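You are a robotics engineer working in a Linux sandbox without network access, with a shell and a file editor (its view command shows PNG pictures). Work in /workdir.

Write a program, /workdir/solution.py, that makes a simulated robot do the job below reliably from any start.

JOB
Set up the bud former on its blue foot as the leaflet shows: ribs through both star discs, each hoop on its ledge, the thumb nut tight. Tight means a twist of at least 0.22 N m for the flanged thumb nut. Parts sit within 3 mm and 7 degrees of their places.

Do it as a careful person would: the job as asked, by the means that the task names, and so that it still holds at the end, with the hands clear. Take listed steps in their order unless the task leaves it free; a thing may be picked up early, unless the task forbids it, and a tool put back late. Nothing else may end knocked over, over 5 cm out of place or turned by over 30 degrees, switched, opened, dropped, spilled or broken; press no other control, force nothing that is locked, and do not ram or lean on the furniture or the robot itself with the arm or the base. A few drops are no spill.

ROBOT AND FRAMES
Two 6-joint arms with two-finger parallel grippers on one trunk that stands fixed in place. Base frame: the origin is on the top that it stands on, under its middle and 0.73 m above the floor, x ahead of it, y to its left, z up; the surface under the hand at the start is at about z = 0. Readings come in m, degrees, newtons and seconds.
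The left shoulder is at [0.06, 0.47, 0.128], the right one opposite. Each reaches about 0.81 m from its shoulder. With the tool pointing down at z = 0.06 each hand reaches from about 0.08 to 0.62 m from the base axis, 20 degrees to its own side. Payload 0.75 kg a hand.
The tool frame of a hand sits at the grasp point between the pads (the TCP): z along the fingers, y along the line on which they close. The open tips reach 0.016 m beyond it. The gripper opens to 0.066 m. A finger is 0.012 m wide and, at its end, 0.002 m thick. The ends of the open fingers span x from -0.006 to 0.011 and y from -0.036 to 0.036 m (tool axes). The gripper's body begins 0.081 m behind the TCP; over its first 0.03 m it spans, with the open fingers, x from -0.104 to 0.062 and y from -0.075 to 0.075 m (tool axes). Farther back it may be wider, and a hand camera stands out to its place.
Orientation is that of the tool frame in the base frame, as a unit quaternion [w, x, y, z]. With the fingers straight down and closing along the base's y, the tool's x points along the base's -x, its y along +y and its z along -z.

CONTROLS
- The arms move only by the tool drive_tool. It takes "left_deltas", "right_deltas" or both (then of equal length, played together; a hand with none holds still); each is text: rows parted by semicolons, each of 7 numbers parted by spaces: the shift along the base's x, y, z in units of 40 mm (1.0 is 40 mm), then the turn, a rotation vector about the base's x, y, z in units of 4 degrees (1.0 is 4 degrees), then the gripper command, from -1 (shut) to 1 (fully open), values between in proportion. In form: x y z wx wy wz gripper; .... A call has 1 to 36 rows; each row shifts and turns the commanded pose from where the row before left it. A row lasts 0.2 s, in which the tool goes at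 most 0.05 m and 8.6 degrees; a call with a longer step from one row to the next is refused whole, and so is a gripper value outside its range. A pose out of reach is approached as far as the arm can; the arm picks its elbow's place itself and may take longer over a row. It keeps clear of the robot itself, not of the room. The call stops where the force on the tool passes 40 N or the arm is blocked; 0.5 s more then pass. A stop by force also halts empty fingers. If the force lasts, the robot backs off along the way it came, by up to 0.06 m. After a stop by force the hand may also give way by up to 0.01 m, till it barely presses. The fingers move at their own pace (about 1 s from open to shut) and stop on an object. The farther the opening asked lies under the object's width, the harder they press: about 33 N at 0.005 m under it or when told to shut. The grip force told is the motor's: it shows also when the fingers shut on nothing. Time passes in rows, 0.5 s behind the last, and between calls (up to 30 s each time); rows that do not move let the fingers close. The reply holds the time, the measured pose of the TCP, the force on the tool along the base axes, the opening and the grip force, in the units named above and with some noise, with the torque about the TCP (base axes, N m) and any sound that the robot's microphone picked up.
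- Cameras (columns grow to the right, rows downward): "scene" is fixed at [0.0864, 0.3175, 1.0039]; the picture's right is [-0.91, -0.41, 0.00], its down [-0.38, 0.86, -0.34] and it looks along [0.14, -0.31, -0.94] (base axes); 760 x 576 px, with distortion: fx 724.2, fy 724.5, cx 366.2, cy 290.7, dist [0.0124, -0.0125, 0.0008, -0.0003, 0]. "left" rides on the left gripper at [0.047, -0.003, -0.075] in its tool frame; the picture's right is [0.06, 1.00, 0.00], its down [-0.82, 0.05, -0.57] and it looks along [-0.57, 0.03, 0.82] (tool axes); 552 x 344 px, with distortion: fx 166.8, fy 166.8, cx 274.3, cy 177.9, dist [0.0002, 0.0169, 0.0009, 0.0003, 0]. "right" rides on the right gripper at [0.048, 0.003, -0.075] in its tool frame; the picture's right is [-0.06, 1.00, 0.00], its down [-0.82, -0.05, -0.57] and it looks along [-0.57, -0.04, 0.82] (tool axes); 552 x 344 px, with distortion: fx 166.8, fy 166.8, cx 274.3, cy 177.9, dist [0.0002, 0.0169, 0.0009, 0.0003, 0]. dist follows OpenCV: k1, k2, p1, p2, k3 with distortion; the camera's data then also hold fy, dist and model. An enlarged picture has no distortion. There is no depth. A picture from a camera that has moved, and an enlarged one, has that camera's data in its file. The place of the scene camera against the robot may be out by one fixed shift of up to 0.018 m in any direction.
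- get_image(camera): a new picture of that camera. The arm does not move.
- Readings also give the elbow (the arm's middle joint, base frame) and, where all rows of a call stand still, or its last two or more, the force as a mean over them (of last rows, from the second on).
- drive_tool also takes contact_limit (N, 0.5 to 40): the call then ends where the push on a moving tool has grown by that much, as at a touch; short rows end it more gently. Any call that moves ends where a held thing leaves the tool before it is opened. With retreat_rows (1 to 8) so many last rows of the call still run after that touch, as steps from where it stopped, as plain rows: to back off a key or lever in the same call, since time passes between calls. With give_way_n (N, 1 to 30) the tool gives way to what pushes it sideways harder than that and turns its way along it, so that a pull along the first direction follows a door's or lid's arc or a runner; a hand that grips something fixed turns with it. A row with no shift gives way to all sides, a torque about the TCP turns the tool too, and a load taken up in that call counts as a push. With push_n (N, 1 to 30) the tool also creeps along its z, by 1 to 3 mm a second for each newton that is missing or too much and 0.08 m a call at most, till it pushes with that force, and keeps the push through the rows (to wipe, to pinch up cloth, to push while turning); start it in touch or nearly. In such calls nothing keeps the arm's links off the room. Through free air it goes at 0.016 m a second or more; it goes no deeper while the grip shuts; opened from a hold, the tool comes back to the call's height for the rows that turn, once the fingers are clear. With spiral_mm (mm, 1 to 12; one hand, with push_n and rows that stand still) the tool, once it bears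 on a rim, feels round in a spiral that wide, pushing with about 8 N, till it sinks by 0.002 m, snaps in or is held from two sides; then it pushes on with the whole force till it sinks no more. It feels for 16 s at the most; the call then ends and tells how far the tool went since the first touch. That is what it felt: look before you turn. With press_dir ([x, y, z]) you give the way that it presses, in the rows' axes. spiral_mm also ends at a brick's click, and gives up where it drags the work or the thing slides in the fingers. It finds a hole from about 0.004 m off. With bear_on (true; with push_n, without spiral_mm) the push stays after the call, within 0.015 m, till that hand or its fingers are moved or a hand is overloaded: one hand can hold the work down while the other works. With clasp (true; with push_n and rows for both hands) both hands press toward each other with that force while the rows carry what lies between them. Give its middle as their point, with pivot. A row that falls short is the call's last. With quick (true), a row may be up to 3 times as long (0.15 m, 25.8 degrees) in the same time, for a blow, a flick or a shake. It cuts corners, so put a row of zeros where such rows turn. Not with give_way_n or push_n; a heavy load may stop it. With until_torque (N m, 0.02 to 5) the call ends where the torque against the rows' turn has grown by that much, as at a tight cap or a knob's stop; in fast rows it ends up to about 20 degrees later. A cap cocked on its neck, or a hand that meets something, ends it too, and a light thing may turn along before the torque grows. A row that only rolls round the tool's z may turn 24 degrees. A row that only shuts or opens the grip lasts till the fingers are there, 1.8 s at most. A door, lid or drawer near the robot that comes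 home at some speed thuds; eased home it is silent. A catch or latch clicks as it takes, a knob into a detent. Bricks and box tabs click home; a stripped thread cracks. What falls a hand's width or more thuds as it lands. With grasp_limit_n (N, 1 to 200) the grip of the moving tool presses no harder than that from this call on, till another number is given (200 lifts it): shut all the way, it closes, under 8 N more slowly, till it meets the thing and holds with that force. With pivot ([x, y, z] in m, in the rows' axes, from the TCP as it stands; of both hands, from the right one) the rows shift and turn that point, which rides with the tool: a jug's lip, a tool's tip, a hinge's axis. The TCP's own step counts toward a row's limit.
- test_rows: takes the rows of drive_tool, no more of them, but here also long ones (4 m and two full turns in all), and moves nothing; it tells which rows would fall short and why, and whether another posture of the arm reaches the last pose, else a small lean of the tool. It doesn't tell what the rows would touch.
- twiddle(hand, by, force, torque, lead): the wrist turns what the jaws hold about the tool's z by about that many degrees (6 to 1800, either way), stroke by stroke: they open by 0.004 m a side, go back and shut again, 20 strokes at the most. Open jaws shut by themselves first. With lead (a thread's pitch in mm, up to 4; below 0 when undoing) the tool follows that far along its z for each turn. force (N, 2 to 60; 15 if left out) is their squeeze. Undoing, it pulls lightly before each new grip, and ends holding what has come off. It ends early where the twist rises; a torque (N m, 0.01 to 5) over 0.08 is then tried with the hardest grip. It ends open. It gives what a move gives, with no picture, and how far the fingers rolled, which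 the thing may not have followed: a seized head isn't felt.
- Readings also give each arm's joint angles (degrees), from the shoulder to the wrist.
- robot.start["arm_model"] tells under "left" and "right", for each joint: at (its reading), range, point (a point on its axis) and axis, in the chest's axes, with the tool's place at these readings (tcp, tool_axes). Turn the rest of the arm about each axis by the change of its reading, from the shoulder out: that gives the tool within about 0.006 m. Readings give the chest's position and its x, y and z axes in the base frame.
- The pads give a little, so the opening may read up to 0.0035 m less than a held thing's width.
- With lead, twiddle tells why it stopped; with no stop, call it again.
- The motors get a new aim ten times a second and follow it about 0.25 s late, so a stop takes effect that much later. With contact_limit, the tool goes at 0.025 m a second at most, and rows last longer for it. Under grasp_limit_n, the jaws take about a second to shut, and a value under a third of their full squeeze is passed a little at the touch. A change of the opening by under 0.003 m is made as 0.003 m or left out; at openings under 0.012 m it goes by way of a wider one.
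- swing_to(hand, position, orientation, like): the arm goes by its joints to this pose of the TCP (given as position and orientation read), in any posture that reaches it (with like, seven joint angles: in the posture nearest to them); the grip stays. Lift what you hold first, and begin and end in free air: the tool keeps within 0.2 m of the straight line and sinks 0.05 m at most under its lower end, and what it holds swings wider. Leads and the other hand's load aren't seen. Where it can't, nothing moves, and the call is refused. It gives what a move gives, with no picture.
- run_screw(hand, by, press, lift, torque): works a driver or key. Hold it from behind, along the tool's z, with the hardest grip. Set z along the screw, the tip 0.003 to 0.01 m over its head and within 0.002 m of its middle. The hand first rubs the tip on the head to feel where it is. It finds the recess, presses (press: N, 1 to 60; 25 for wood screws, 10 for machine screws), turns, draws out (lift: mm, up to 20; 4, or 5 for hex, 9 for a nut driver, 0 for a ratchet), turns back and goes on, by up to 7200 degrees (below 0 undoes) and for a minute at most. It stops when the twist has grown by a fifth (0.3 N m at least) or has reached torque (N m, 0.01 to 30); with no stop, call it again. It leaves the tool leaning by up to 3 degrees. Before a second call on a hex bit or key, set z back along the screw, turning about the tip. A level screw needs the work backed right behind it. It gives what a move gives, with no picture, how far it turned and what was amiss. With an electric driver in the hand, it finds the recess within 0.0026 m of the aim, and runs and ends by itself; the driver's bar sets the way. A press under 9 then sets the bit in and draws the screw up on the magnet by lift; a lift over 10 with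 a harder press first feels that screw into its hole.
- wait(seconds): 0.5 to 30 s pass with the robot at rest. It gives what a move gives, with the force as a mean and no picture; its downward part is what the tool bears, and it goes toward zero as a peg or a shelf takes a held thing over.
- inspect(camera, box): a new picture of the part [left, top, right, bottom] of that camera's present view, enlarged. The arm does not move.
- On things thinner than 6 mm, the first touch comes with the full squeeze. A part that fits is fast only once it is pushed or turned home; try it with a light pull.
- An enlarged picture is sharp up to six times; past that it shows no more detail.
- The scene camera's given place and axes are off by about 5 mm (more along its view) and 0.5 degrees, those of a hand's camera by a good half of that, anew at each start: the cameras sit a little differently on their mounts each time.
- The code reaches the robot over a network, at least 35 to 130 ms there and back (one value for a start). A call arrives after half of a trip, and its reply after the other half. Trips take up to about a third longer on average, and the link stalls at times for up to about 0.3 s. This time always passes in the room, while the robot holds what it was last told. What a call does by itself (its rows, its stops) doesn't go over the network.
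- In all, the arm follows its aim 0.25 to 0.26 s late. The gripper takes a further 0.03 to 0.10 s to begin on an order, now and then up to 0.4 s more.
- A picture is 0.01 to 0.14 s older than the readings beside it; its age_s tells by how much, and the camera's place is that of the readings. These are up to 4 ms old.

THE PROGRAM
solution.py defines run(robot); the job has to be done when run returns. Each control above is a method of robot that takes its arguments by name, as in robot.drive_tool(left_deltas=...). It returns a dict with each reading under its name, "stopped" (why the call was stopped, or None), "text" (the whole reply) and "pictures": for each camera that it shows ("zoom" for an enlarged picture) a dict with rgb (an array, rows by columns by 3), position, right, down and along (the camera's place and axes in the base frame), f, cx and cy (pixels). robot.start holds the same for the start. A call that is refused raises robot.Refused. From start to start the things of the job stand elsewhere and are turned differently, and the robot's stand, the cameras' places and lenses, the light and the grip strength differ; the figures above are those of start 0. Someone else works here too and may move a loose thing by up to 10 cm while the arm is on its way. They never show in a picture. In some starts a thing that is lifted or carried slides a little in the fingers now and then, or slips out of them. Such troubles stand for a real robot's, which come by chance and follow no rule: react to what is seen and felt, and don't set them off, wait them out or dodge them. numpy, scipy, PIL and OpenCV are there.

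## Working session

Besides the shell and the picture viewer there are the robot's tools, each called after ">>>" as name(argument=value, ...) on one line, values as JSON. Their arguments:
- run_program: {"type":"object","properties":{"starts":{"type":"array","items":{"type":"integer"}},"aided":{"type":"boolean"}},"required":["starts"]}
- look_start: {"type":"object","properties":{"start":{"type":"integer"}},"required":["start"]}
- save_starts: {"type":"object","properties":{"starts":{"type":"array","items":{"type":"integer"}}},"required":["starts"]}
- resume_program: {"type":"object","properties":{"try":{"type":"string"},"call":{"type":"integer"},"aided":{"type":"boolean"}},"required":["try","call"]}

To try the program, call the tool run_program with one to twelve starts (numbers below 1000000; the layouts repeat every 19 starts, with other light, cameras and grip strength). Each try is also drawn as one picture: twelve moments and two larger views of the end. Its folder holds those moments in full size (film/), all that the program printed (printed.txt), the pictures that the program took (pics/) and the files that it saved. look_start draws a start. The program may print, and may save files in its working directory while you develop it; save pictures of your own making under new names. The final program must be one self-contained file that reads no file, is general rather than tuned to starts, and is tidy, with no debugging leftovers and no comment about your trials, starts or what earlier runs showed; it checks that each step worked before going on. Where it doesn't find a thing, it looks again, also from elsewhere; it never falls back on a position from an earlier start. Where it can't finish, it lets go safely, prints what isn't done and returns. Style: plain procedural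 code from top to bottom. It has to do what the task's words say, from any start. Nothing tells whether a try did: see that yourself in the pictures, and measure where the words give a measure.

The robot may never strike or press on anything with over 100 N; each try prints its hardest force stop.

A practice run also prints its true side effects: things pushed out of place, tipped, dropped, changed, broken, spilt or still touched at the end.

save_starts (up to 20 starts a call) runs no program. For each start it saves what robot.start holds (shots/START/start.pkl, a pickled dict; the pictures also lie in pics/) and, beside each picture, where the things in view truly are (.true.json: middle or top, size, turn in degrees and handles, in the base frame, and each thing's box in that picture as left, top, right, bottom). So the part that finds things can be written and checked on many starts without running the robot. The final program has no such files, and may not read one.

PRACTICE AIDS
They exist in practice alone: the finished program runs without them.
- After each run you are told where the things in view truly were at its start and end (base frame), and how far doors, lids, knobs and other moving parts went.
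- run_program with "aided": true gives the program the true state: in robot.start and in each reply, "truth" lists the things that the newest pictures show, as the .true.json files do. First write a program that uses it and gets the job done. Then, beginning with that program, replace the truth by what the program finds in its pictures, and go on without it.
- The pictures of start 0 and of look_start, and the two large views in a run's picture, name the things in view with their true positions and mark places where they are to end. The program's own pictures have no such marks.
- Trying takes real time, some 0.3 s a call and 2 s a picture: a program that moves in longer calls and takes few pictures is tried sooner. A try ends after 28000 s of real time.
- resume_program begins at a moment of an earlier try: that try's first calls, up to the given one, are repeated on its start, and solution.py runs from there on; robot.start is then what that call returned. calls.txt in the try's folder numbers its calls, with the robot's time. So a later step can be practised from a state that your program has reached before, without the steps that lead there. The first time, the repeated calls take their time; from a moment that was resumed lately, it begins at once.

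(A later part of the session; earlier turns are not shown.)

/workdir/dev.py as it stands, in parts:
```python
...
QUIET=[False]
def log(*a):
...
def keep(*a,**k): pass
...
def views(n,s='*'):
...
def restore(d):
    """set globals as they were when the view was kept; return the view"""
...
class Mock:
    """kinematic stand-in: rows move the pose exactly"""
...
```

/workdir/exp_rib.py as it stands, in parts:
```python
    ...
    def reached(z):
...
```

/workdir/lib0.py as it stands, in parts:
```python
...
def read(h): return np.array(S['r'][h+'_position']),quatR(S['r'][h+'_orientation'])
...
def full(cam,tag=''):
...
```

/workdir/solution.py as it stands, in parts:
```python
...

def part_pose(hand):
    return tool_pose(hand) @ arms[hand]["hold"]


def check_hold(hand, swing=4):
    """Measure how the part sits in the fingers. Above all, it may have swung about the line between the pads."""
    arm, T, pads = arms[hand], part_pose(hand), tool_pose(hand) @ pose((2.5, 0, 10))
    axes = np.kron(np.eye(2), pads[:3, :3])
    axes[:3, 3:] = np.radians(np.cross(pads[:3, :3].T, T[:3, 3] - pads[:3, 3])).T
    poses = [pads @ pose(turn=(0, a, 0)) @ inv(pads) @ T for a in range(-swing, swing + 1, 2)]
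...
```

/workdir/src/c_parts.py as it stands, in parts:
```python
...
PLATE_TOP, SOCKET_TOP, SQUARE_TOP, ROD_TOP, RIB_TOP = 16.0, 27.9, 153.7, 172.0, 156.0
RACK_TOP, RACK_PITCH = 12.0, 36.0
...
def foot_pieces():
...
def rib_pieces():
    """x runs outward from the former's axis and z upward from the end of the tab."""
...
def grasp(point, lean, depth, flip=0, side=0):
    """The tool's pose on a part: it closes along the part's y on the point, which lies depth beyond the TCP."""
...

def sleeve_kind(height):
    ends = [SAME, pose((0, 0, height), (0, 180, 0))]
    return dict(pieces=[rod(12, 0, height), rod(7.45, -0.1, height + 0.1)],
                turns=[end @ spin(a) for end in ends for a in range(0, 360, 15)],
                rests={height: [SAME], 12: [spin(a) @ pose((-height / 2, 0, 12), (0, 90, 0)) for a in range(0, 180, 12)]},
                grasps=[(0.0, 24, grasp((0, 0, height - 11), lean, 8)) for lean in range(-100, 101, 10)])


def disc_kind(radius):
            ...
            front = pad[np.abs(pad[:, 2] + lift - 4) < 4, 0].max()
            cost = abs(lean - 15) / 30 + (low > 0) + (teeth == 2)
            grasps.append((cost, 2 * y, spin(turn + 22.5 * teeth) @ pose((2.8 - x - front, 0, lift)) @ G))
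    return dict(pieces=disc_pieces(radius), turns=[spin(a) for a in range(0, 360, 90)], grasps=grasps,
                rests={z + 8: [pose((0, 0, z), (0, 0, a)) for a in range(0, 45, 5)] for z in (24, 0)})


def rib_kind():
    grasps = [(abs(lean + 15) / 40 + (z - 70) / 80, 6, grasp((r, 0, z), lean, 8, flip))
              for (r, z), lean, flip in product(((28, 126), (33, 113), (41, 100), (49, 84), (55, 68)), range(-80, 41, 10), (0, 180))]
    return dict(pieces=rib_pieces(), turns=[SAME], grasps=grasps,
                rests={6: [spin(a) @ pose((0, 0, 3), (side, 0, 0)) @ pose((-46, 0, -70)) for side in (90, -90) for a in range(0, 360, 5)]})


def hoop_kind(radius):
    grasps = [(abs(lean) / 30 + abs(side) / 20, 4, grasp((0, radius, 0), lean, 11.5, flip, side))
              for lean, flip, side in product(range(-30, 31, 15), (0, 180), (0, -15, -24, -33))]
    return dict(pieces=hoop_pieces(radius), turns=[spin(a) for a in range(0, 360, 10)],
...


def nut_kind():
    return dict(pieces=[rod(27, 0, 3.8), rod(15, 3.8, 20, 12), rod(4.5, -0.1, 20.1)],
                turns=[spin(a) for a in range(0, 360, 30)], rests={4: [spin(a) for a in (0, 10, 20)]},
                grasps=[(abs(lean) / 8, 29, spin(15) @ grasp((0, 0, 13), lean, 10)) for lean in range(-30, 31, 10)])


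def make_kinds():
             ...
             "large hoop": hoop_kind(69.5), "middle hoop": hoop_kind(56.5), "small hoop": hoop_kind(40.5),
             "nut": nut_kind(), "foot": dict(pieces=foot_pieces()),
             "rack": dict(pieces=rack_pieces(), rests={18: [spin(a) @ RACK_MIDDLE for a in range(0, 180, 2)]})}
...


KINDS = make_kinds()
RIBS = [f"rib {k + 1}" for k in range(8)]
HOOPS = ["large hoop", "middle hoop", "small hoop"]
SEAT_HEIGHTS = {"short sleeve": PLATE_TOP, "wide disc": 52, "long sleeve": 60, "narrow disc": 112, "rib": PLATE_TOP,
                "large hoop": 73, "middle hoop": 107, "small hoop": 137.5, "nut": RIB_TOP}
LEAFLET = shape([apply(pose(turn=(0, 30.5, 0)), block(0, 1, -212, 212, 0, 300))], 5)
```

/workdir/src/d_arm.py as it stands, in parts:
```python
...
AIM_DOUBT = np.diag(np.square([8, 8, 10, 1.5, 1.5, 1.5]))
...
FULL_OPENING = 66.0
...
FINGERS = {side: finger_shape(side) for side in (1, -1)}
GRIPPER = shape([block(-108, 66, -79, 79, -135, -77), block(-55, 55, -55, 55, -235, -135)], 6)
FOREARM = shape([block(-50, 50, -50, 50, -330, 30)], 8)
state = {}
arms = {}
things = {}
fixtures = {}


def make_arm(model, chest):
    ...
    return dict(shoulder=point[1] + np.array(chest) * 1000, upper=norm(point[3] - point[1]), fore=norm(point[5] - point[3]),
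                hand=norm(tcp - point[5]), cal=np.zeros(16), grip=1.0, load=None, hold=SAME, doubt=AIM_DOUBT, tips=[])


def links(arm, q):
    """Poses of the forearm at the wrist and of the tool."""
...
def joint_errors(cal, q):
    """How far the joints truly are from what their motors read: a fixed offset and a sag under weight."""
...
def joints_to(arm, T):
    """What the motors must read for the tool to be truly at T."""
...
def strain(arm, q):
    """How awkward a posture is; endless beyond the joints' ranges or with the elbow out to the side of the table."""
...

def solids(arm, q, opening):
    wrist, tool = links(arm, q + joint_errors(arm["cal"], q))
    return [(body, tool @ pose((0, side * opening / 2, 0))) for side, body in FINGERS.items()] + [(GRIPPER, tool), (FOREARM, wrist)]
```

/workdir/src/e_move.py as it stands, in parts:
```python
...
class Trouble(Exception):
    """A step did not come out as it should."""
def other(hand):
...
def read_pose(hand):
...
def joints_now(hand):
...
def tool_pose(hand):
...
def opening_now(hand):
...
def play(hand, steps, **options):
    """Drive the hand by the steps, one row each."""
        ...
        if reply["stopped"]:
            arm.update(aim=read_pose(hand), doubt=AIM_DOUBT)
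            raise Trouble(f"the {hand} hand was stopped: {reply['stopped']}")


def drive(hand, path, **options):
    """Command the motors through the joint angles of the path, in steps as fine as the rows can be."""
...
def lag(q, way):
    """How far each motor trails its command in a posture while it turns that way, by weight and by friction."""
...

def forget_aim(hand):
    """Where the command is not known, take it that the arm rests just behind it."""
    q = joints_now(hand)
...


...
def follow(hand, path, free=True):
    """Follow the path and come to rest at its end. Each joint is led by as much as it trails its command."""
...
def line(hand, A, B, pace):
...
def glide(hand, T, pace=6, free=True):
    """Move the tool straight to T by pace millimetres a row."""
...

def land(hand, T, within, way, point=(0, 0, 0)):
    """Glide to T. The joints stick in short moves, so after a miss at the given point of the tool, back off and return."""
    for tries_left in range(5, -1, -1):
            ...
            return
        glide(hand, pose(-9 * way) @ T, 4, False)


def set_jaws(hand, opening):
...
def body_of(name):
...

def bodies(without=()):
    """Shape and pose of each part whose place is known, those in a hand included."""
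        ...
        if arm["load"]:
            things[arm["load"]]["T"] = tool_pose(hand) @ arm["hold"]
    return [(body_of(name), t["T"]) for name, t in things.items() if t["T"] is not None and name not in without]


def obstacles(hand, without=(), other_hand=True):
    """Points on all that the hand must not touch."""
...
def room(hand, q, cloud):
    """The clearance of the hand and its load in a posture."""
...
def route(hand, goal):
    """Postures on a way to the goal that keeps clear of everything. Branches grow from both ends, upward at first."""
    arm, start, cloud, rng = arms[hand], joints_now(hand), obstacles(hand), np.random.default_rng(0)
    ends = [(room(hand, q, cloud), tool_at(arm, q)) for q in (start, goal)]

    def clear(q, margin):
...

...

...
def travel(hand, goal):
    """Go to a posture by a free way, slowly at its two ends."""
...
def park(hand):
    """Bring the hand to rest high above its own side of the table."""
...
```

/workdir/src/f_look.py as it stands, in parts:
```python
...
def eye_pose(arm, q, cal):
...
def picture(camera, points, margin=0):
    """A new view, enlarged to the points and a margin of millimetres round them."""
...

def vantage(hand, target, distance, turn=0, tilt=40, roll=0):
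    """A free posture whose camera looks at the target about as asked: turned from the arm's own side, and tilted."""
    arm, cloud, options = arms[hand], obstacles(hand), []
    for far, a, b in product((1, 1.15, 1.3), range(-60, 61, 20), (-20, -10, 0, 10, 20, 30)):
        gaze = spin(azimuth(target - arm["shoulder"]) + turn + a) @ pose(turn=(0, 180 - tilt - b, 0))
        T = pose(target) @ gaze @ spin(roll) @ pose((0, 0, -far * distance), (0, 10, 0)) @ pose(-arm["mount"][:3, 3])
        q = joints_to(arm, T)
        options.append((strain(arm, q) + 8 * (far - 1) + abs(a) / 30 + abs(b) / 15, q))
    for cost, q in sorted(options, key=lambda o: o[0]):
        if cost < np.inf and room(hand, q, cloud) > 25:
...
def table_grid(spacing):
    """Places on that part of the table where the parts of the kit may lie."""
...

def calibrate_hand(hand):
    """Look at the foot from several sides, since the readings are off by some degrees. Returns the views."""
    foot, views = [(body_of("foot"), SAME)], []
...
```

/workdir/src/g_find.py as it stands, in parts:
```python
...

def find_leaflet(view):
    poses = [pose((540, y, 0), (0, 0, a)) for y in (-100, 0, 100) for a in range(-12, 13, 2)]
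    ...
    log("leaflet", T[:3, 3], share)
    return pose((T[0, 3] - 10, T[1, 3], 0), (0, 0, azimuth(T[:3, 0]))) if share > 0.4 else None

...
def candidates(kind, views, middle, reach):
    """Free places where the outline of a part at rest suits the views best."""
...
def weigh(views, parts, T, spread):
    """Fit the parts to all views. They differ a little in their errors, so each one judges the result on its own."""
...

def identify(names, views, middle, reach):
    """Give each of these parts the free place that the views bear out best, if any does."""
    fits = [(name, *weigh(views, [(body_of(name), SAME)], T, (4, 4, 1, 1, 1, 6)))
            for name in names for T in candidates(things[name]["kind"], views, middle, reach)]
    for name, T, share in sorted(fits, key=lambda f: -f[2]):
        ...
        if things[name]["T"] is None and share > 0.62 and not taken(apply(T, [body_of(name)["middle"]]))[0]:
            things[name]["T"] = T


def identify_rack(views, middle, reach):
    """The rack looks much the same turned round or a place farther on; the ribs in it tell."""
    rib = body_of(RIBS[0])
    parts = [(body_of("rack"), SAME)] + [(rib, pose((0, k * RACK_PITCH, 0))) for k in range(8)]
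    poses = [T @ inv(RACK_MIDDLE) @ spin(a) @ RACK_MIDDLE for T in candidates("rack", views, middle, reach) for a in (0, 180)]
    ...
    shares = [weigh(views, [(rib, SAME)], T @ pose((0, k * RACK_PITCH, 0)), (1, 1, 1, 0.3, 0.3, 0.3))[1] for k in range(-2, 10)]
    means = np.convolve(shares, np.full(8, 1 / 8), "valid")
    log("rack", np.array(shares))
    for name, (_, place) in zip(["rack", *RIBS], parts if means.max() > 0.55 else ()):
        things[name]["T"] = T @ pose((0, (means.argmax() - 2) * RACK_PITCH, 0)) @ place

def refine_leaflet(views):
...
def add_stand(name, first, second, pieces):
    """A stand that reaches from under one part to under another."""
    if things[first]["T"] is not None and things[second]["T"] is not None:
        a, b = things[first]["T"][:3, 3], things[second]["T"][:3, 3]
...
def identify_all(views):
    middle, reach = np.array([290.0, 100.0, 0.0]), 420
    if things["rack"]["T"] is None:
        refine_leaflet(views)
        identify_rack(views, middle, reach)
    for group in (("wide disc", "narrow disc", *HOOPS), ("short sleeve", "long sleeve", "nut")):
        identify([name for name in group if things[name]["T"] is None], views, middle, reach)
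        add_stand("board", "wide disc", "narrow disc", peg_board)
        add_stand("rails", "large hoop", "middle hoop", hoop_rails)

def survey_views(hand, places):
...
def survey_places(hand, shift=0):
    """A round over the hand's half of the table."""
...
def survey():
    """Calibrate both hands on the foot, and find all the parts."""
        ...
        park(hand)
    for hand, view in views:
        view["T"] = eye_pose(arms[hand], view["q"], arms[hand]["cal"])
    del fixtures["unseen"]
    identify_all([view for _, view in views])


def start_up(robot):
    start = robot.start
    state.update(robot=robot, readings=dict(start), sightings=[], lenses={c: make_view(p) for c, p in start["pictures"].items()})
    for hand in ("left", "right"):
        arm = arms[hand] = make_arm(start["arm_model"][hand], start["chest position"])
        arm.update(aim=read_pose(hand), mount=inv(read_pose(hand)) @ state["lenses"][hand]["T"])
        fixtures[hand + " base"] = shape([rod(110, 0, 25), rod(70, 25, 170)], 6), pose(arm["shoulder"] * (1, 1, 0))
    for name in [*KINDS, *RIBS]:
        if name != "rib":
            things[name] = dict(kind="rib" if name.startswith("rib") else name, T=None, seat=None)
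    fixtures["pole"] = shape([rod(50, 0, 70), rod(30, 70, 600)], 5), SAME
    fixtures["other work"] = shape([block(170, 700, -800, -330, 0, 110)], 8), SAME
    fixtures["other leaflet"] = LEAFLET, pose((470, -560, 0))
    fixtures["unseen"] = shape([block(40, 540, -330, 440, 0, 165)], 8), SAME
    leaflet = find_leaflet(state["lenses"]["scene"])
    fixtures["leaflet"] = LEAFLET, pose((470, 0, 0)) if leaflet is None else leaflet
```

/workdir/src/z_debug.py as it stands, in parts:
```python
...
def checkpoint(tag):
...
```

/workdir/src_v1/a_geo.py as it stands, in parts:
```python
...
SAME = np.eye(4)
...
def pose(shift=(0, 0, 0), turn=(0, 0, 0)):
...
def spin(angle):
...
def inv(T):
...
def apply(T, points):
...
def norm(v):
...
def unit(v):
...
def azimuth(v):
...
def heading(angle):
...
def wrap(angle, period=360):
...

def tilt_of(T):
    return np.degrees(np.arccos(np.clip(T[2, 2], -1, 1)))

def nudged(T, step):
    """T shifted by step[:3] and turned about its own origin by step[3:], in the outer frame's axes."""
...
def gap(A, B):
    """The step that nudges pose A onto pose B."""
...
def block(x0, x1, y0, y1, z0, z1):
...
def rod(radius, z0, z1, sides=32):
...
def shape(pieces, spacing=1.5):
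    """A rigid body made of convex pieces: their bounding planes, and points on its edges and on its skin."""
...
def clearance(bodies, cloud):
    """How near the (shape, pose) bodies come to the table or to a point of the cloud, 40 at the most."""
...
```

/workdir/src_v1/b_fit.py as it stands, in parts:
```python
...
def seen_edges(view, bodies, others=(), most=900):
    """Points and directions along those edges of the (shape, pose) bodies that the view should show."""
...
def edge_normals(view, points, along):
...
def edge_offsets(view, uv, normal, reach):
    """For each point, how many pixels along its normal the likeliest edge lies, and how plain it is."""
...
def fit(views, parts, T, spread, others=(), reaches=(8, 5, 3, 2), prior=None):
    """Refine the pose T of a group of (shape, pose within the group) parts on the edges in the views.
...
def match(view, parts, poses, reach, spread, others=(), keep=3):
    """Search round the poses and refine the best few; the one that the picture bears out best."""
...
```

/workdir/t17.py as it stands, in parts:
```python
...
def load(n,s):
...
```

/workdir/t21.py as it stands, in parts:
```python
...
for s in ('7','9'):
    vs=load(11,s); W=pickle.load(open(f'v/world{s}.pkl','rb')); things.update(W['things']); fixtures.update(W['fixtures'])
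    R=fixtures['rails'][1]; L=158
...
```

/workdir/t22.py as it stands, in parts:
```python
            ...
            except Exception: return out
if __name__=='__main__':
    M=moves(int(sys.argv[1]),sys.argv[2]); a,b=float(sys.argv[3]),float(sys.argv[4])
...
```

```bash
cd /workdir && cat > t30.py <<'E'
from dev import *
import itertools
HOLE=shape([block(-5.3,5.3,-5.3,5.3,7.8,8)],0.5)
SQ=shape([block(-4.82,4.82,-4.82,4.82,PLATE_TOP,SQUARE_TOP)])
def strength(v,body,T,others=()):
    p,a=seen_edges(v,[(body,T)],[*others,*v['fingers']])
    if len(p)<8: return 0
    uv,n=edge_normals(v,p,a); 
    return np.mean(edge_offsets(v,uv,n,1.5)[1])
ims=[]
for run,s in ((15,0),(15,1),(15,2),(17,0),(17,2),(17,4),(17,5),(12,2),(12,8)):
    V=views(run,s); out=[]; ft=[]
    for i,d in enumerate(V):
        if d and d['tag']=='sight' and 'disc' in d['info']['name'] and d['info']['share']>.5:
            v=restore(d); T=d['info']['T']
            if things[d['info']['name']]['seat'] is None:
                out.append('%d%s %.2f/%.2f'%(i,d['info']['name'][0],strength(v,HOLE,T),strength(v,HOLE,T@spin(45))))
        if d and d['tag']=='cal' and d['info']['share']>.5:
            v=restore(d); T=d['info']['T']; ft.append((strength(v,SQ,T),strength(v,SQ,T@spin(45))))
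    print(run,s,np.mean(ft,0) if ft else '',' | '.join(out))
E
python3 t30.py
```

```text
15 0 [0.69 0.51] 34w 0.93/0.40 | 35w 0.93/0.35 | 36w 0.88/0.26 | 37w 0.86/0.34 | 39w 0.61/0.32 | 40w 0.60/0.31 | 48n 0.91/0.34 | 49n 0.91/0.35 | 50n 0.76/0.29 | 51n 0.92/0.30 | 53n 0.61/0.29 | 54n 0.58/0.26
15 1 [0.67 0.5 ] 34w 0.94/0.40 | 35w 0.95/0.31 | 36w 0.91/0.30 | 37w 0.90/0.29 | 40w 0.68/0.31 | 48n 0.92/0.37 | 49n 0.90/0.34
15 2 [0.69 0.49] 34w 0.94/0.41 | 35w 0.93/0.33 | 36w 0.90/0.25 | 37w 0.88/0.22 | 39w 0.65/0.30 | 40w 0.67/0.28 | 48n 0.93/0.25 | 49n 0.92/0.27 | 50n 0.93/0.29 | 51n 0.93/0.27 | 53n 0.62/0.26 | 54n 0.60/0.22
17 0 [0.69 0.51] 34w 0.92/0.39 | 35w 0.93/0.35 | 36w 0.88/0.27 | 37w 0.88/0.24 | 39w 0.64/0.25 | 40w 0.66/0.28 | 48n 0.92/0.39 | 49n 0.91/0.36 | 50n 0.88/0.33 | 51n 0.92/0.30 | 53n 0.48/0.26 | 54n 0.60/0.25
17 2 [0.69 0.49] 34w 0.94/0.40 | 35w 0.94/0.29 | 36w 0.90/0.26 | 37w 0.89/0.22 | 39w 0.63/0.28 | 40w 0.70/0.32 | 48n 0.92/0.30 | 49n 0.91/0.28 | 50n 0.93/0.24
17 4 [0.67 0.48] 34w 0.89/0.32 | 35w 0.82/0.25 | 36w 0.92/0.30 | 37w 0.90/0.29 | 40w 0.64/0.22 | 48n 0.90/0.32 | 49n 0.90/0.29
17 5 [0.66 0.46] 34w 0.95/0.42 | 35w 0.95/0.38 | 36w 0.86/0.26 | 37w 0.88/0.24 | 39w 0.58/0.22 | 40w 0.64/0.24 | 48n 0.91/0.31 | 49n 0.90/0.28 | 50n 0.88/0.28 | 51n 0.88/0.30 | 53n 0.47/0.27 | 54n 0.50/0.21
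12 2 [0.69 0.49] 
12 8 [0.68 0.5 ] 
```

```bash
cd /workdir && cp -r src src_v2 && python3 - <<'E'
import re
def sub(f,a,b,n=1):
    s=open(f).read(); assert s.count(a)>=1,(f,a); open(f,'w').write(s.replace(a,b) if n==0 else s.replace(a,b,n))
# parts
f='src/c_parts.py'
sub(f,'''def sleeve_kind(height):''','''def rests(pieces, tip, angles):
    """Poses of a part that lies on the table, tipped over by a turn and with its middle above the origin."""
    corners = apply(pose(turn=tip), np.vstack(pieces))
    low, high = corners.min(0), corners.max(0)
    return [spin(a) @ pose(-np.r_[(low + high)[:2] / 2, low[2]], tip) for a in angles]


def sleeve_kind(height):''')
sub(f,'''    return dict(pieces=[rod(12, 0, height), rod(7.45, -0.1, height + 0.1)],
                turns=[end @ spin(a) for end in ends for a in range(0, 360, 15)],
                rests={height: [SAME], 12: [spin(a) @ pose((-height / 2, 0, 12), (0, 90, 0)) for a in range(0, 180, 12)]},
''','''    pieces = [rod(12, 0, height), rod(7.45, -0.1, height + 0.1)]
    return dict(pieces=pieces, turns=[end @ spin(a) for end in ends for a in range(0, 360, 15)],
                rests={height: [SAME], 12: rests(pieces, (0, 90, 0), range(0, 180, 12))},
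''')
sub(f,"cost = abs(lean - 15) / 30 + (low > 0) + (teeth == 2)","cost = abs(lean - 15) / 30 + (low > 0) + 1.5 * (teeth == 3)")
sub(f,'''grasps=grasps,
                rests={z + 8:''','''grasps=grasps,
                square=shape([block(-5.3, 5.3, -5.3, 5.3, 7.8, 8)], 0.5),
                rests={z + 8:''')
sub(f,'''def rib_kind():
''','''def rib_kind():
    """A rib is held by its faces, or by its edges where it lies flat."""
''')
sub(f,'''    return dict(pieces=rib_pieces(), turns=[SAME], grasps=grasps,
                rests={6: [spin(a) @ pose((0, 0, 3), (side, 0, 0)) @ pose((-46, 0, -70)) for side in (90, -90) for a in range(0, 360, 5)]})''',
'''    grasps += [(5 + abs(lean) / 20, 51.5, pose((45.75, 0, 49), (side, 0, 0)) @ spin(90) @ grasp((0, 0, 0), lean, 14.7, flip))
               for side, lean, flip in product((90, -90), (-15, 0, 15), (0, 180))]
    return dict(pieces=rib_pieces(), turns=[SAME], grasps=grasps,
                rests={6: [T for side in (90, -90) for T in rests(rib_pieces(), (side, 0, 0), range(0, 360, 5))]})''')
sub(f,'''    grasps = [(abs(lean) / 30 + abs(side) / 20, 4, grasp((0, radius, 0), lean, 11.5, flip, side))
              for lean, flip, side in product(range(-30, 31, 15), (0, 180), (0, -15, -24, -33))]''',
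'''    grasps = [(abs(lean) / 30 + abs(side) / 20 + (depth > 12) * 3, 4, grasp((0, radius, 0), lean, depth, flip, side))
              for lean, flip, side, depth in product(range(-30, 31, 15), (0, 180), (0, -15, -24, -33), (11.5, 15.5))]''')
sub(f,'''    return dict(pieces=[rod(27, 0, 3.8), rod(15, 3.8, 20, 12), rod(4.5, -0.1, 20.1)],
                turns=[spin(a) for a in range(0, 360, 30)], rests={4: [spin(a) for a in (0, 10, 20)]},
                grasps=[(abs(lean) / 8, 29, spin(15) @ grasp((0, 0, 13), lean, 10)) for lean in range(-30, 31, 10)])''',
'''    """The nut is held by its knob, or by its flange where it has tipped over."""
    pieces = [rod(27, 0, 3.8), rod(15, 3.8, 20, 12), rod(4.5, -0.1, 20.1)]
    grasps = [(abs(lean) / 8, 29, spin(15) @ grasp((0, 0, 13), lean, 10)) for lean in range(-30, 31, 10)]
    grasps += [(5, 54, grasp((0, 0, 2), lean, 9)) for lean in range(105, 256, 15)]
    return dict(pieces=pieces, turns=[spin(a) for a in range(0, 360, 30)], grasps=grasps,
                rests={4: [spin(a) for a in (0, 10, 20)], 20: rests(pieces, (0, 180, 0), [0]),
                       22: rests(pieces, (0, 126.5, 0), range(0, 360, 15))})''')
sub(f,'''"nut": nut_kind(), "foot": dict(pieces=foot_pieces()),''','''"nut": nut_kind(), "foot": dict(pieces=foot_pieces(), square=shape(foot_pieces()[:1])),''')
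sub(f,'"nut": RIB_TOP}','"nut": 163.5}')
# arm
f='src/d_arm.py'
sub(f,'''def solids(arm, q, opening):
    wrist, tool = links(arm, q + joint_errors(arm["cal"], q))
    return [(body, tool @ pose((0, side * opening / 2, 0))) for side, body in FINGERS.items()] + [(GRIPPER, tool), (FOREARM, wrist)]''',
'''def hand_solids(tool, opening):
    return [(body, tool @ pose((0, side * opening / 2, 0))) for side, body in FINGERS.items()] + [(GRIPPER, tool)]


def solids(arm, q, opening):
    wrist, tool = links(arm, q + joint_errors(arm["cal"], q))
    return hand_solids(tool, opening) + [(FOREARM, wrist)]''')
sub(f,'''cal=np.zeros(16), grip=1.0, load=None, hold=SAME, doubt=AIM_DOUBT, tips=[])''','''cal=np.zeros(16), tips=[], doubt=AIM_DOUBT,
                grip=1.0, load=None, hold=SAME, width=FULL_OPENING)''')
sub(f,'''fixtures = {}
''','''fixtures = {}
chance = np.random.default_rng(0)
''')
f='src/e_move.py'
sub(f,'''            arm.update(aim=read_pose(hand), doubt=AIM_DOUBT)
''','''            forget_aim(hand)
''')
sub(f,'''def land(hand, T, within, way, point=(0, 0, 0)):
    """Glide to T. The joints stick in short moves, so after a miss at the given point of the tool, back off and return."""''',
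'''def land(hand, T, within, back, point=(0, 0, 0)):
    """Glide to T. The joints stick in short moves, so after a miss at the given point of the tool, go back and return."""''')
sub(f,"glide(hand, pose(-9 * way) @ T, 4, False)","glide(hand, back, 4, False)")
sub(f,'''            things[arm["load"]]["T"] = tool_pose(hand) @ arm["hold"]
''','''            things[arm["load"]]["T"] = part_pose(hand)
    for thing in things.values():
        if thing["seat"] is not None:
            thing["T"] = on_foot(thing["seat"])
''')
sub(f,'''def bodies(without=()):''','''def part_pose(hand):
    return tool_pose(hand) @ arms[hand]["hold"]


def on_foot(T):
    return things["foot"]["T"] @ T


def bodies(without=()):''')
sub(f,"arm, start, cloud, rng = arms[hand], joints_now(hand), obstacles(hand), np.random.default_rng(0)","arm, start, cloud = arms[hand], joints_now(hand), obstacles(hand)")
sub(f,"rng.","chance.",0)
# fit
f='src/b_fit.py'
open(f,'a').write('''

def squared(views, kind, T):
    """A disc or the foot looks the same an eighth of a turn on, but for its square. The one of the two that shows."""
    if "square" not in KINDS[kind]:
        return T
    plain = np.zeros(2)
    for view, k in product(views, (0, 1)):
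        points, along = seen_edges(view, [(KINDS[kind]["square"], T @ spin(45 * k))], view["fingers"])
        if len(points) >= 8:
            plain[k] += edge_offsets(view, *edge_normals(view, points, along), 1.5)[1].mean()
    log("square", kind, plain)
    return T @ spin(45 * plain.argmax())
''')
f='src/g_find.py'
sub(f,'''def identify(names, views, middle, reach):
    """Give each of these parts the free place that the views bear out best, if any does."""
    fits = [(name, *weigh(views, [(body_of(name), SAME)], T, (4, 4, 1, 1, 1, 6)))
            for name in names for T in candidates(things[name]["kind"], views, middle, reach)]''',
'''def identify(names, views, middle, reach):
    """Give each of these parts the free place that the views bear out best, if any does."""
    fits = [(name, *weigh(views, [(body_of(name), SAME)], T, (4, 4, 1, 1, 1, 6)))
            for name in names for T in things[name]["last"] + candidates(things[name]["kind"], views, middle, reach)]''')
sub(f,'''            things[name]["T"] = T


def identify_rack''','''            things[name]["T"] = squared(views, things[name]["kind"], T)


def identify_rack''')
sub(f,'''    rib = body_of(RIBS[0])
    parts = [(body_of("rack"), SAME)] + [(rib, pose((0, k * RACK_PITCH, 0))) for k in range(8)]''',
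'''    rib, slots = body_of(RIBS[0]), np.array([k for k in range(8) if things[RIBS[k]]["T"] is None])
    parts = [(body_of("rack"), SAME)] + [(rib, pose((0, k * RACK_PITCH, 0))) for k in slots]''')
sub(f,'''    means = np.convolve(shares, np.full(8, 1 / 8), "valid")
    log("rack", np.array(shares))
    for name, (_, place) in zip(["rack", *RIBS], parts if means.max() > 0.55 else ()):
        things[name]["T"] = T @ pose((0, (means.argmax() - 2) * RACK_PITCH, 0)) @ place''',
'''    first = max(range(5), key=lambda k: np.take(shares, slots + k).sum())
    log("rack", np.array(shares))
    if np.take(shares, slots + first).max() > 0.6:
        things["rack"]["T"] = T = T @ pose((0, (first - 2) * RACK_PITCH, 0))
        for k in slots[np.take(shares, slots + first) > 0.4]:
            things[RIBS[k]]["T"] = T @ pose((0, k * RACK_PITCH, 0))''')
sub(f,'''    if things["rack"]["T"] is None:
        refine_leaflet(views)
        identify_rack(views, middle, reach)
    for group in (("wide disc", "narrow disc", *HOOPS), ("short sleeve", "long sleeve", "nut")):
        identify([name for name in group if things[name]["T"] is None], views, middle, reach)
        add_stand("board", "wide disc", "narrow disc", peg_board)
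        add_stand("rails", "large hoop", "middle hoop", hoop_rails)''',
'''    if missing(RIBS):
        for name in ["rack", *pending("rib")]:
            things[name]["T"] = None
        identify_rack(views, middle, reach)
    for group in (("wide disc", "narrow disc", *HOOPS), ("short sleeve", "long sleeve", "nut", *missing(RIBS)[:1])):
        identify(missing(group), views, middle, reach)
        add_stand("board", "wide disc", "narrow disc", peg_board)
        add_stand("rails", "large hoop", "middle hoop", hoop_rails)''')
sub(f,'''    if things[first]["T"] is not None and things[second]["T"] is not None:''','''    if name not in fixtures and not missing([first, second]):''')
sub(f,'''def find_leaflet(view):''','''def missing(names):
    return [name for name in names if things[name]["T"] is None]


def pending(kind):
    return [name for name, thing in things.items() if thing["kind"] == kind and thing["seat"] is None]


def lose(name):
    """The part is not where it was thought to be."""
    things[name].update(last=[things[name]["T"]], T=None, seat=None)


def find_leaflet(view):''')
sub(f,'''        calibrate_hand(hand)
        views +=''','''        sightings = calibrate_hand(hand)
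        views +=''')
sub(f,'''    for hand, view in views:
        view["T"] = eye_pose(arms[hand], view["q"], arms[hand]["cal"])
    del fixtures["unseen"]
    identify_all([view for _, view in views])
''','''    for hand, view in views:
        view["T"] = eye_pose(arms[hand], view["q"], arms[hand]["cal"])
    views = [view for _, view in views]
    things["foot"]["T"] = squared(sightings, "foot", things["foot"]["T"])
    del fixtures["unseen"]
    refine_leaflet(views)
    identify_all(views)
    find_again([name for name in things if name != "rack"])


def nearest_hand(place):
    return min(arms, key=lambda hand: norm(place - arms[hand]["shoulder"]))


def find_again(names):
    """Look for those of the parts that are missing: round the place where each was last, then all over the table."""
    for name in missing(names):
        for T in things[name]["last"]:
            place = apply(T, body_of(name)["middle"]) * (1, 1, 0)
            hand = nearest_hand(place)
            park(other(hand))
            identify([name], survey_views(hand, [place + 70 * heading(a) for a in (0, 120, 240)]), place, 160)
    for shift in (50, -50):
        if missing(names):
            views = []
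            for hand in arms:
                park(other(hand))
                views += survey_views(hand, survey_places(hand, shift))
            identify_all(views)


def find_foot(hand):
    """The foot stands loose, so it may have been moved."""
    F = levelled(things["foot"]["T"])
    travel(hand, vantage(hand, F[:3, 3] + 50 * Z, 350, 0, 25))
    view = picture(hand, [F[:3, 3] + 10 * Z, F[:3, 3] + 110 * Z], 170)
    poses = [pose((x, y, 0)) @ F @ spin(a) for x, y, a in product((-80, 0, 80), (-80, 0, 80), range(-20, 21, 5))]
    T, share, _ = match(view, assembly(), poses, 50 * view["f"][0] / 350, (40, 40, 2, 0.4, 0.4, 5), keep=6)
    log("refoot", share, gap(F, T))
    if share > 0.5:
        things["foot"]["T"] = T
''')
sub(f,"T=None, seat=None)\n    fixtures","T=None, seat=None, last=[])\n    fixtures")
sub(f,"sightings=[], lenses=","sightings=[], observer=None,\n                 lenses=")
f='src/a_geo.py'
sub(f,'''def nudged(''','''def levelled(T):
    return pose((T[0, 3], T[1, 3], 0), (0, 0, azimuth(T[:3, 0])))


def nudged(''')
sub('src/g_find.py','return pose((T[0, 3] - 10, T[1, 3], 0), (0, 0, azimuth(T[:3, 0]))) if share > 0.4 else None','return pose(-10 * X) @ levelled(T) if share > 0.4 else None')
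E
cat > src/h_plan.py <<'E'


# ---------------------------------------------------------------- choosing a hand and a grasp

HANDOVER_COST = 9


def jaws_for(width):
    return min(width + (10 if width < 10 else 14), FULL_OPENING)


def seats(name):
    """The poses that a part may take next in the former, in the foot's frame. Ribs go in from the far side forward."""
    kind = things[name]["kind"]
    if kind == "rib":
        used = [azimuth(t["seat"][:3, 0]) for t in things.values() if t["kind"] == "rib" and t["seat"] is not None]
        free = [spin(a) for a in range(0, 360, 45) if all(abs(wrap(a - b)) > 20 for b in used)]
        turns = [S for S in free if on_foot(S)[0, 0] > max(on_foot(B)[0, 0] for B in free) - 0.2]
    elif "hoop" in kind:
        turns = [spin(a) for a in np.arange(0, 360, 7.5)]
    else:
        turns = [S for S in KINDS[kind]["turns"] if S[2, 2] > 0]
    return [pose((0, 0, SEAT_HEIGHTS[kind])) @ S for S in turns]


def way_in(kind, seat, drop):
    """Poses of a part on its way to its seat, or to where it is let go to slide down the rest of the way."""
    if kind == "rib":
        return [seat @ pose(shift) for shift in ((36, 0, 20), (0, 0, 20), (0, 0, 0))]
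    return [pose((0, 0, z)) @ seat for z in np.linspace(ROD_TOP + 14 - seat[2, 3], drop, 5)]


def reach_lane(P, width):
    """Poses of the tool with the jaws' opening, in to a grasp or back from it."""
    return [(P @ pose((0, 0, -back)), jaws_for(width)) for back in (0, 50, 25, 12)]


def lane_strain(hand, lane):
    arm, total, first = arms[hand], 0, None
    for T, _ in lane:
        q = joints_to(arm, T)
        first = q if first is None else first
        total = max(total, strain(arm, q) if np.abs(q - first).max() < 60 else np.inf)
        if total == np.inf:
            break
    return total


def crowding(groups, cloud):
    """What the lack of room costs for these groups of solids; endless where one of them touches the cloud."""
    least = 40
    for group in groups:
        least = min(least, clearance(group, cloud))
        if least < 1:
            return np.inf
    return 4 * np.exp(-least / 3)


def best_lane(hand, options):
    """The cheapest of the (cost, lane, cloud, result) options, with the arm's strain and the lack of room counted in."""
    arm, best = arms[hand], (np.inf, None)
    for cost, lane, cloud, result in sorted(((c + lane_strain(hand, lane), lane, *rest) for c, lane, *rest in options), key=cheapness):
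        if cost >= best[0]:
            break
        best = min(best, (cost + crowding((solids(arm, joints_to(arm, T), gape) for T, gape in lane), cloud), result), key=cheapness)
    return best


def best_pick(hand, clouds, G, width):
    """The cost of picking up one of the parts with a grasp, which part that is, and its own turn that suits best."""
    options = []
    for name, cloud in clouds.items():
        T = things[name]["T"]
        urgency = abs(T[0, 3] - 250) / 100 if len(clouds) > 1 else 3
        for S in KINDS[things[name]["kind"]]["turns"]:
            lane = reach_lane(T @ S @ G, width) + [(pose((0, 0, z)) @ T @ S @ G, width) for z in (0, 30)]
            options.append((max(3 - urgency, 0), lane, cloud, (name, S)))
    return best_lane(hand, options)


def best_place(hand, name, G, width, cloud):
    """The cost of setting the part with a grasp, its seat, and how far above the seat to let it go."""
    kind, options = things[name]["kind"], []
    for seat in seats(name):
        for drop in (0,) if kind in ("rib", "nut") else (0, 8, 16, 24, 32, 44):
            way = [T @ G for T in way_in(kind, on_foot(seat), drop)]
            lane = reach_lane(way[-1], width) + [(T, width) for T in way]
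            options.append(((drop / 16) ** 2, lane, cloud, (seat, drop)))
            if lane_strain(hand, lane[4:5]) == np.inf:
                break
    return best_lane(hand, options)


def placings(hand, name):
    """The part's grasps, each with its cost for setting the part with this hand; high where it cannot."""
    cloud = obstacles(hand, [name], False)
    return [(cost + min(best_place(hand, name, G, width, cloud)[0], 30 + chance.uniform(0, 5)), width, G)
            for cost, width, G in KINDS[things[name]["kind"]]["grasps"]]


def meeting_place(giver, name, first, second):
    """The cost and pose of the part in the air, where the giver and the other hand can both have their (grasp, width)."""
    hands = {giver: first, other(giver): second}
    across = unit(hands["right"][0][:3, 2] - hands["left"][0][:3, 2] + 1e-3)
    align = pose(turn=unit(np.cross(across, Y) + 1e-6) * np.degrees(np.arccos(across @ Y))) @ pose(-body_of(name)["middle"])
    options = []
    for _ in range(400):
        T = pose(chance.uniform((170, -200, 200), (400, 250, 330)), chance.normal(0, 20, 3)) @ pose(turn=chance.uniform(0, 360) * Y) @ align
        options.append((sum(lane_strain(hand, reach_lane(T @ G, width)[:2]) for hand, (G, width) in hands.items()), T))
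    cloud = obstacles(giver, [name], False)
    for cost, T in sorted(options, key=cheapness):
        both = [solids(arms[hand], joints_to(arms[hand], T @ G), width) for hand, (G, width) in hands.items()]
        if cost < np.inf and clearance([*both[0], *both[1], (body_of(name), T)], cloud) > 30:
            return cost, T
    return np.inf, None


def plan_handover(giver, name, G, width, takes):
    """The cost of passing a part held by a grasp to the other hand, where they meet, and which of the takes it uses."""
    aloft, options, best = pose((0, 0, 1000)), [], (np.inf, None)
    cloud = np.vstack([apply(T, body["skin"]) for P, gape in reach_lane(aloft @ G, width)[::2] for body, T in hand_solids(P, gape)])
    for cost, take_width, take in sorted(takes, key=cheapness):
        for S in KINDS[things[name]["kind"]]["turns"] if len(options) < 12 else ():
            tight = 3 * crowding((hand_solids(P, gape) for P, gape in reach_lane(aloft @ S @ take, take_width)), cloud)
            options += [(cost + tight, S, take, take_width)] if tight < 4 else []
    for cost, S, take, take_width in sorted(options, key=cheapness):
        if cost + 1 < best[0]:
            meeting, T = meeting_place(giver, name, (G, width), (S @ take, take_width))
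            best = min(best, (cost + meeting, (T, S, take, take_width)), key=cheapness)
    return best


def plan_pick(names, whim):
    """Which hand takes which of these like parts, and how. After a mishap, whim brings other choices into play."""
    grasps = sorted(((c + chance.uniform(0, whim), w, G) for c, w, G in KINDS[things[names[0]]["kind"]]["grasps"]), key=cheapness)
    clouds = {hand: {name: obstacles(hand, [name], False) for name in names} for hand in arms}
    best = np.inf, None
    for (cost, width, G), hand in product(grasps, arms):
        if cost < best[0]:
            cost += best_place(hand, names[0], G, width, clouds[hand][names[0]])[0]
        if cost < best[0]:
            picking, choice = best_pick(hand, clouds[hand], G, width)
            best = min(best, (cost + picking, (hand, choice, G, width)), key=cheapness)
    for hand in arms if best[0] > HANDOVER_COST + 6 else ():
        picks = [(cost, *best_pick(hand, clouds[hand], G, width), G, width) for cost, width, G in grasps]
        picks = sorted(((cost + picking + HANDOVER_COST, *rest) for cost, picking, *rest in picks), key=cheapness)
        takes = placings(other(hand), names[0]) if picks[0][0] < best[0] else []
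        for cost, choice, G, width in picks[:12]:
            if cost < best[0] and cost + min(takes, key=cheapness)[0] + 1 < best[0]:
                best = min(best, (cost + plan_handover(hand, choice[0], G, width, takes)[0], (hand, choice, G, width)), key=cheapness)
    if best[1] is None:
        raise Trouble(f"no hand can take the {names[0]}")
    log("PLAN", best[1][1][0], best[1][0], best[0], "width", best[1][3], "lean", 180 - tilt_of(best[1][2]), best[1][2][:3, 3])
    return best[1]
E
python3 - <<'E'
f='/workdir/src/a_geo.py'
s=open(f).read()
s=s.replace('''def tilt_of(T):''','''def cheapness(option):
    return option[0]


def tilt_of(T):''')
open(f,'w').write(s)
E
cat > src/i_act.py <<'E'


# ---------------------------------------------------------------- taking and holding parts

PADS = pose((2.5, 0, 10))


def look_at(camera, name, poses, margin):
    return picture(camera, np.vstack([apply(T, KINDS[things[name]["kind"]]["hull"]["corners"]) for T in poses]), margin)


def sight(view, name, poses, doubt, spread):
    """Look for a part within doubt millimetres of one of the poses. Returns its pose and how well the view shows it."""
    reach = doubt * view["f"][0] / max(apply(inv(view["T"]), apply(poses[0], body_of(name)["middle"]))[2], 40)
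    T, share, _ = match(view, [(body_of(name), SAME)], poses, min(reach, 90), spread, bodies([name]))
    keep("sight", view, name=name, T=T, share=share)
    return T, share


def assembly():
    """The foot and the parts on it, in the foot's frame."""
    return [(body_of("foot"), SAME)] + [(body_of(n), t["seat"]) for n, t in things.items() if t["seat"] is not None]


def foot_in(view):
    """Where a view shows the foot with the parts on it, if it does."""
    F = levelled(things["foot"]["T"])
    loose = bodies(["foot"] + [n for n, t in things.items() if t["seat"] is not None])
    T, share, _ = match(view, assembly(), [F], 40, (3, 3, 2, 0.4, 0.4, 0.7), loose)
    log("foot", share, gap(things["foot"]["T"], T))
    keep("foot", view, name="foot", T=T, share=share)
    return T if share > 0.4 else None


def sight_foot(hand, points):
    """Take the foot's place as this hand's camera sees it from here, so that the arm's own errors cancel."""
    view = picture(hand, apply(things["foot"]["T"], points), 10)
    F = foot_in(view)
    if F is None:
        raise Trouble("the foot is not where it was")
    things["foot"]["T"] = F
    return view


def side_views(name, T):
    """The observing hand's view of a part at the former, if it has one, set right by where it shows the foot."""
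    if state["observer"] is None:
        return []
    view = look_at(state["observer"], name, [T], 15)
    F = foot_in(view)
    return [] if F is None else [dict(view, T=on_foot(inv(F)) @ view["T"])]


def sight_in_all(views, name, poses, doubt, spread):
    """Look for a part in the last of the views, and fit it to them all."""
    T, share = sight(views[-1], name, poses, doubt, spread)
    if len(views) > 1:
        T, share, _ = fit(views, [(body_of(name), SAME)], T, spread, bodies([name]), (5, 3, 2))
    return T, share


def holding(hand):
    return max(arms[hand]["width"] - 5, 1) < opening_now(hand) < arms[hand]["width"] + 3


def check_hold(hand):
    """Measure how the part sits in the fingers. It may have slid, or swung about the pads."""
    arm, name, before, pads = arms[hand], arms[hand]["load"], part_pose(hand), tool_pose(hand) @ PADS
    if not holding(hand):
        raise Trouble(f"the {name} has slipped in the fingers")
    axes = np.kron(np.eye(2), pads[:3, :3])
    axes[:3, 3:] = np.radians(np.cross(pads[:3, :3].T, before[:3, 3] - pads[:3, 3])).T
    spread = axes @ np.diag(np.square([1, 0.7, 1, 3 if name in HOOPS else 1.2, 2, 1.2])) @ axes.T
    best, best_share = before, 0
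    for swing, doubt, enough in ((0, 2, 0.8), (6, 2, 0.62), (39, 12, 0)):
        angles = range(-swing, swing + 1, 3)
        poses = [pads @ pose(turn=(a, b, 0)) @ inv(pads) @ before for a in (angles if name in HOOPS else [0]) for b in angles]
        if swing != 6:
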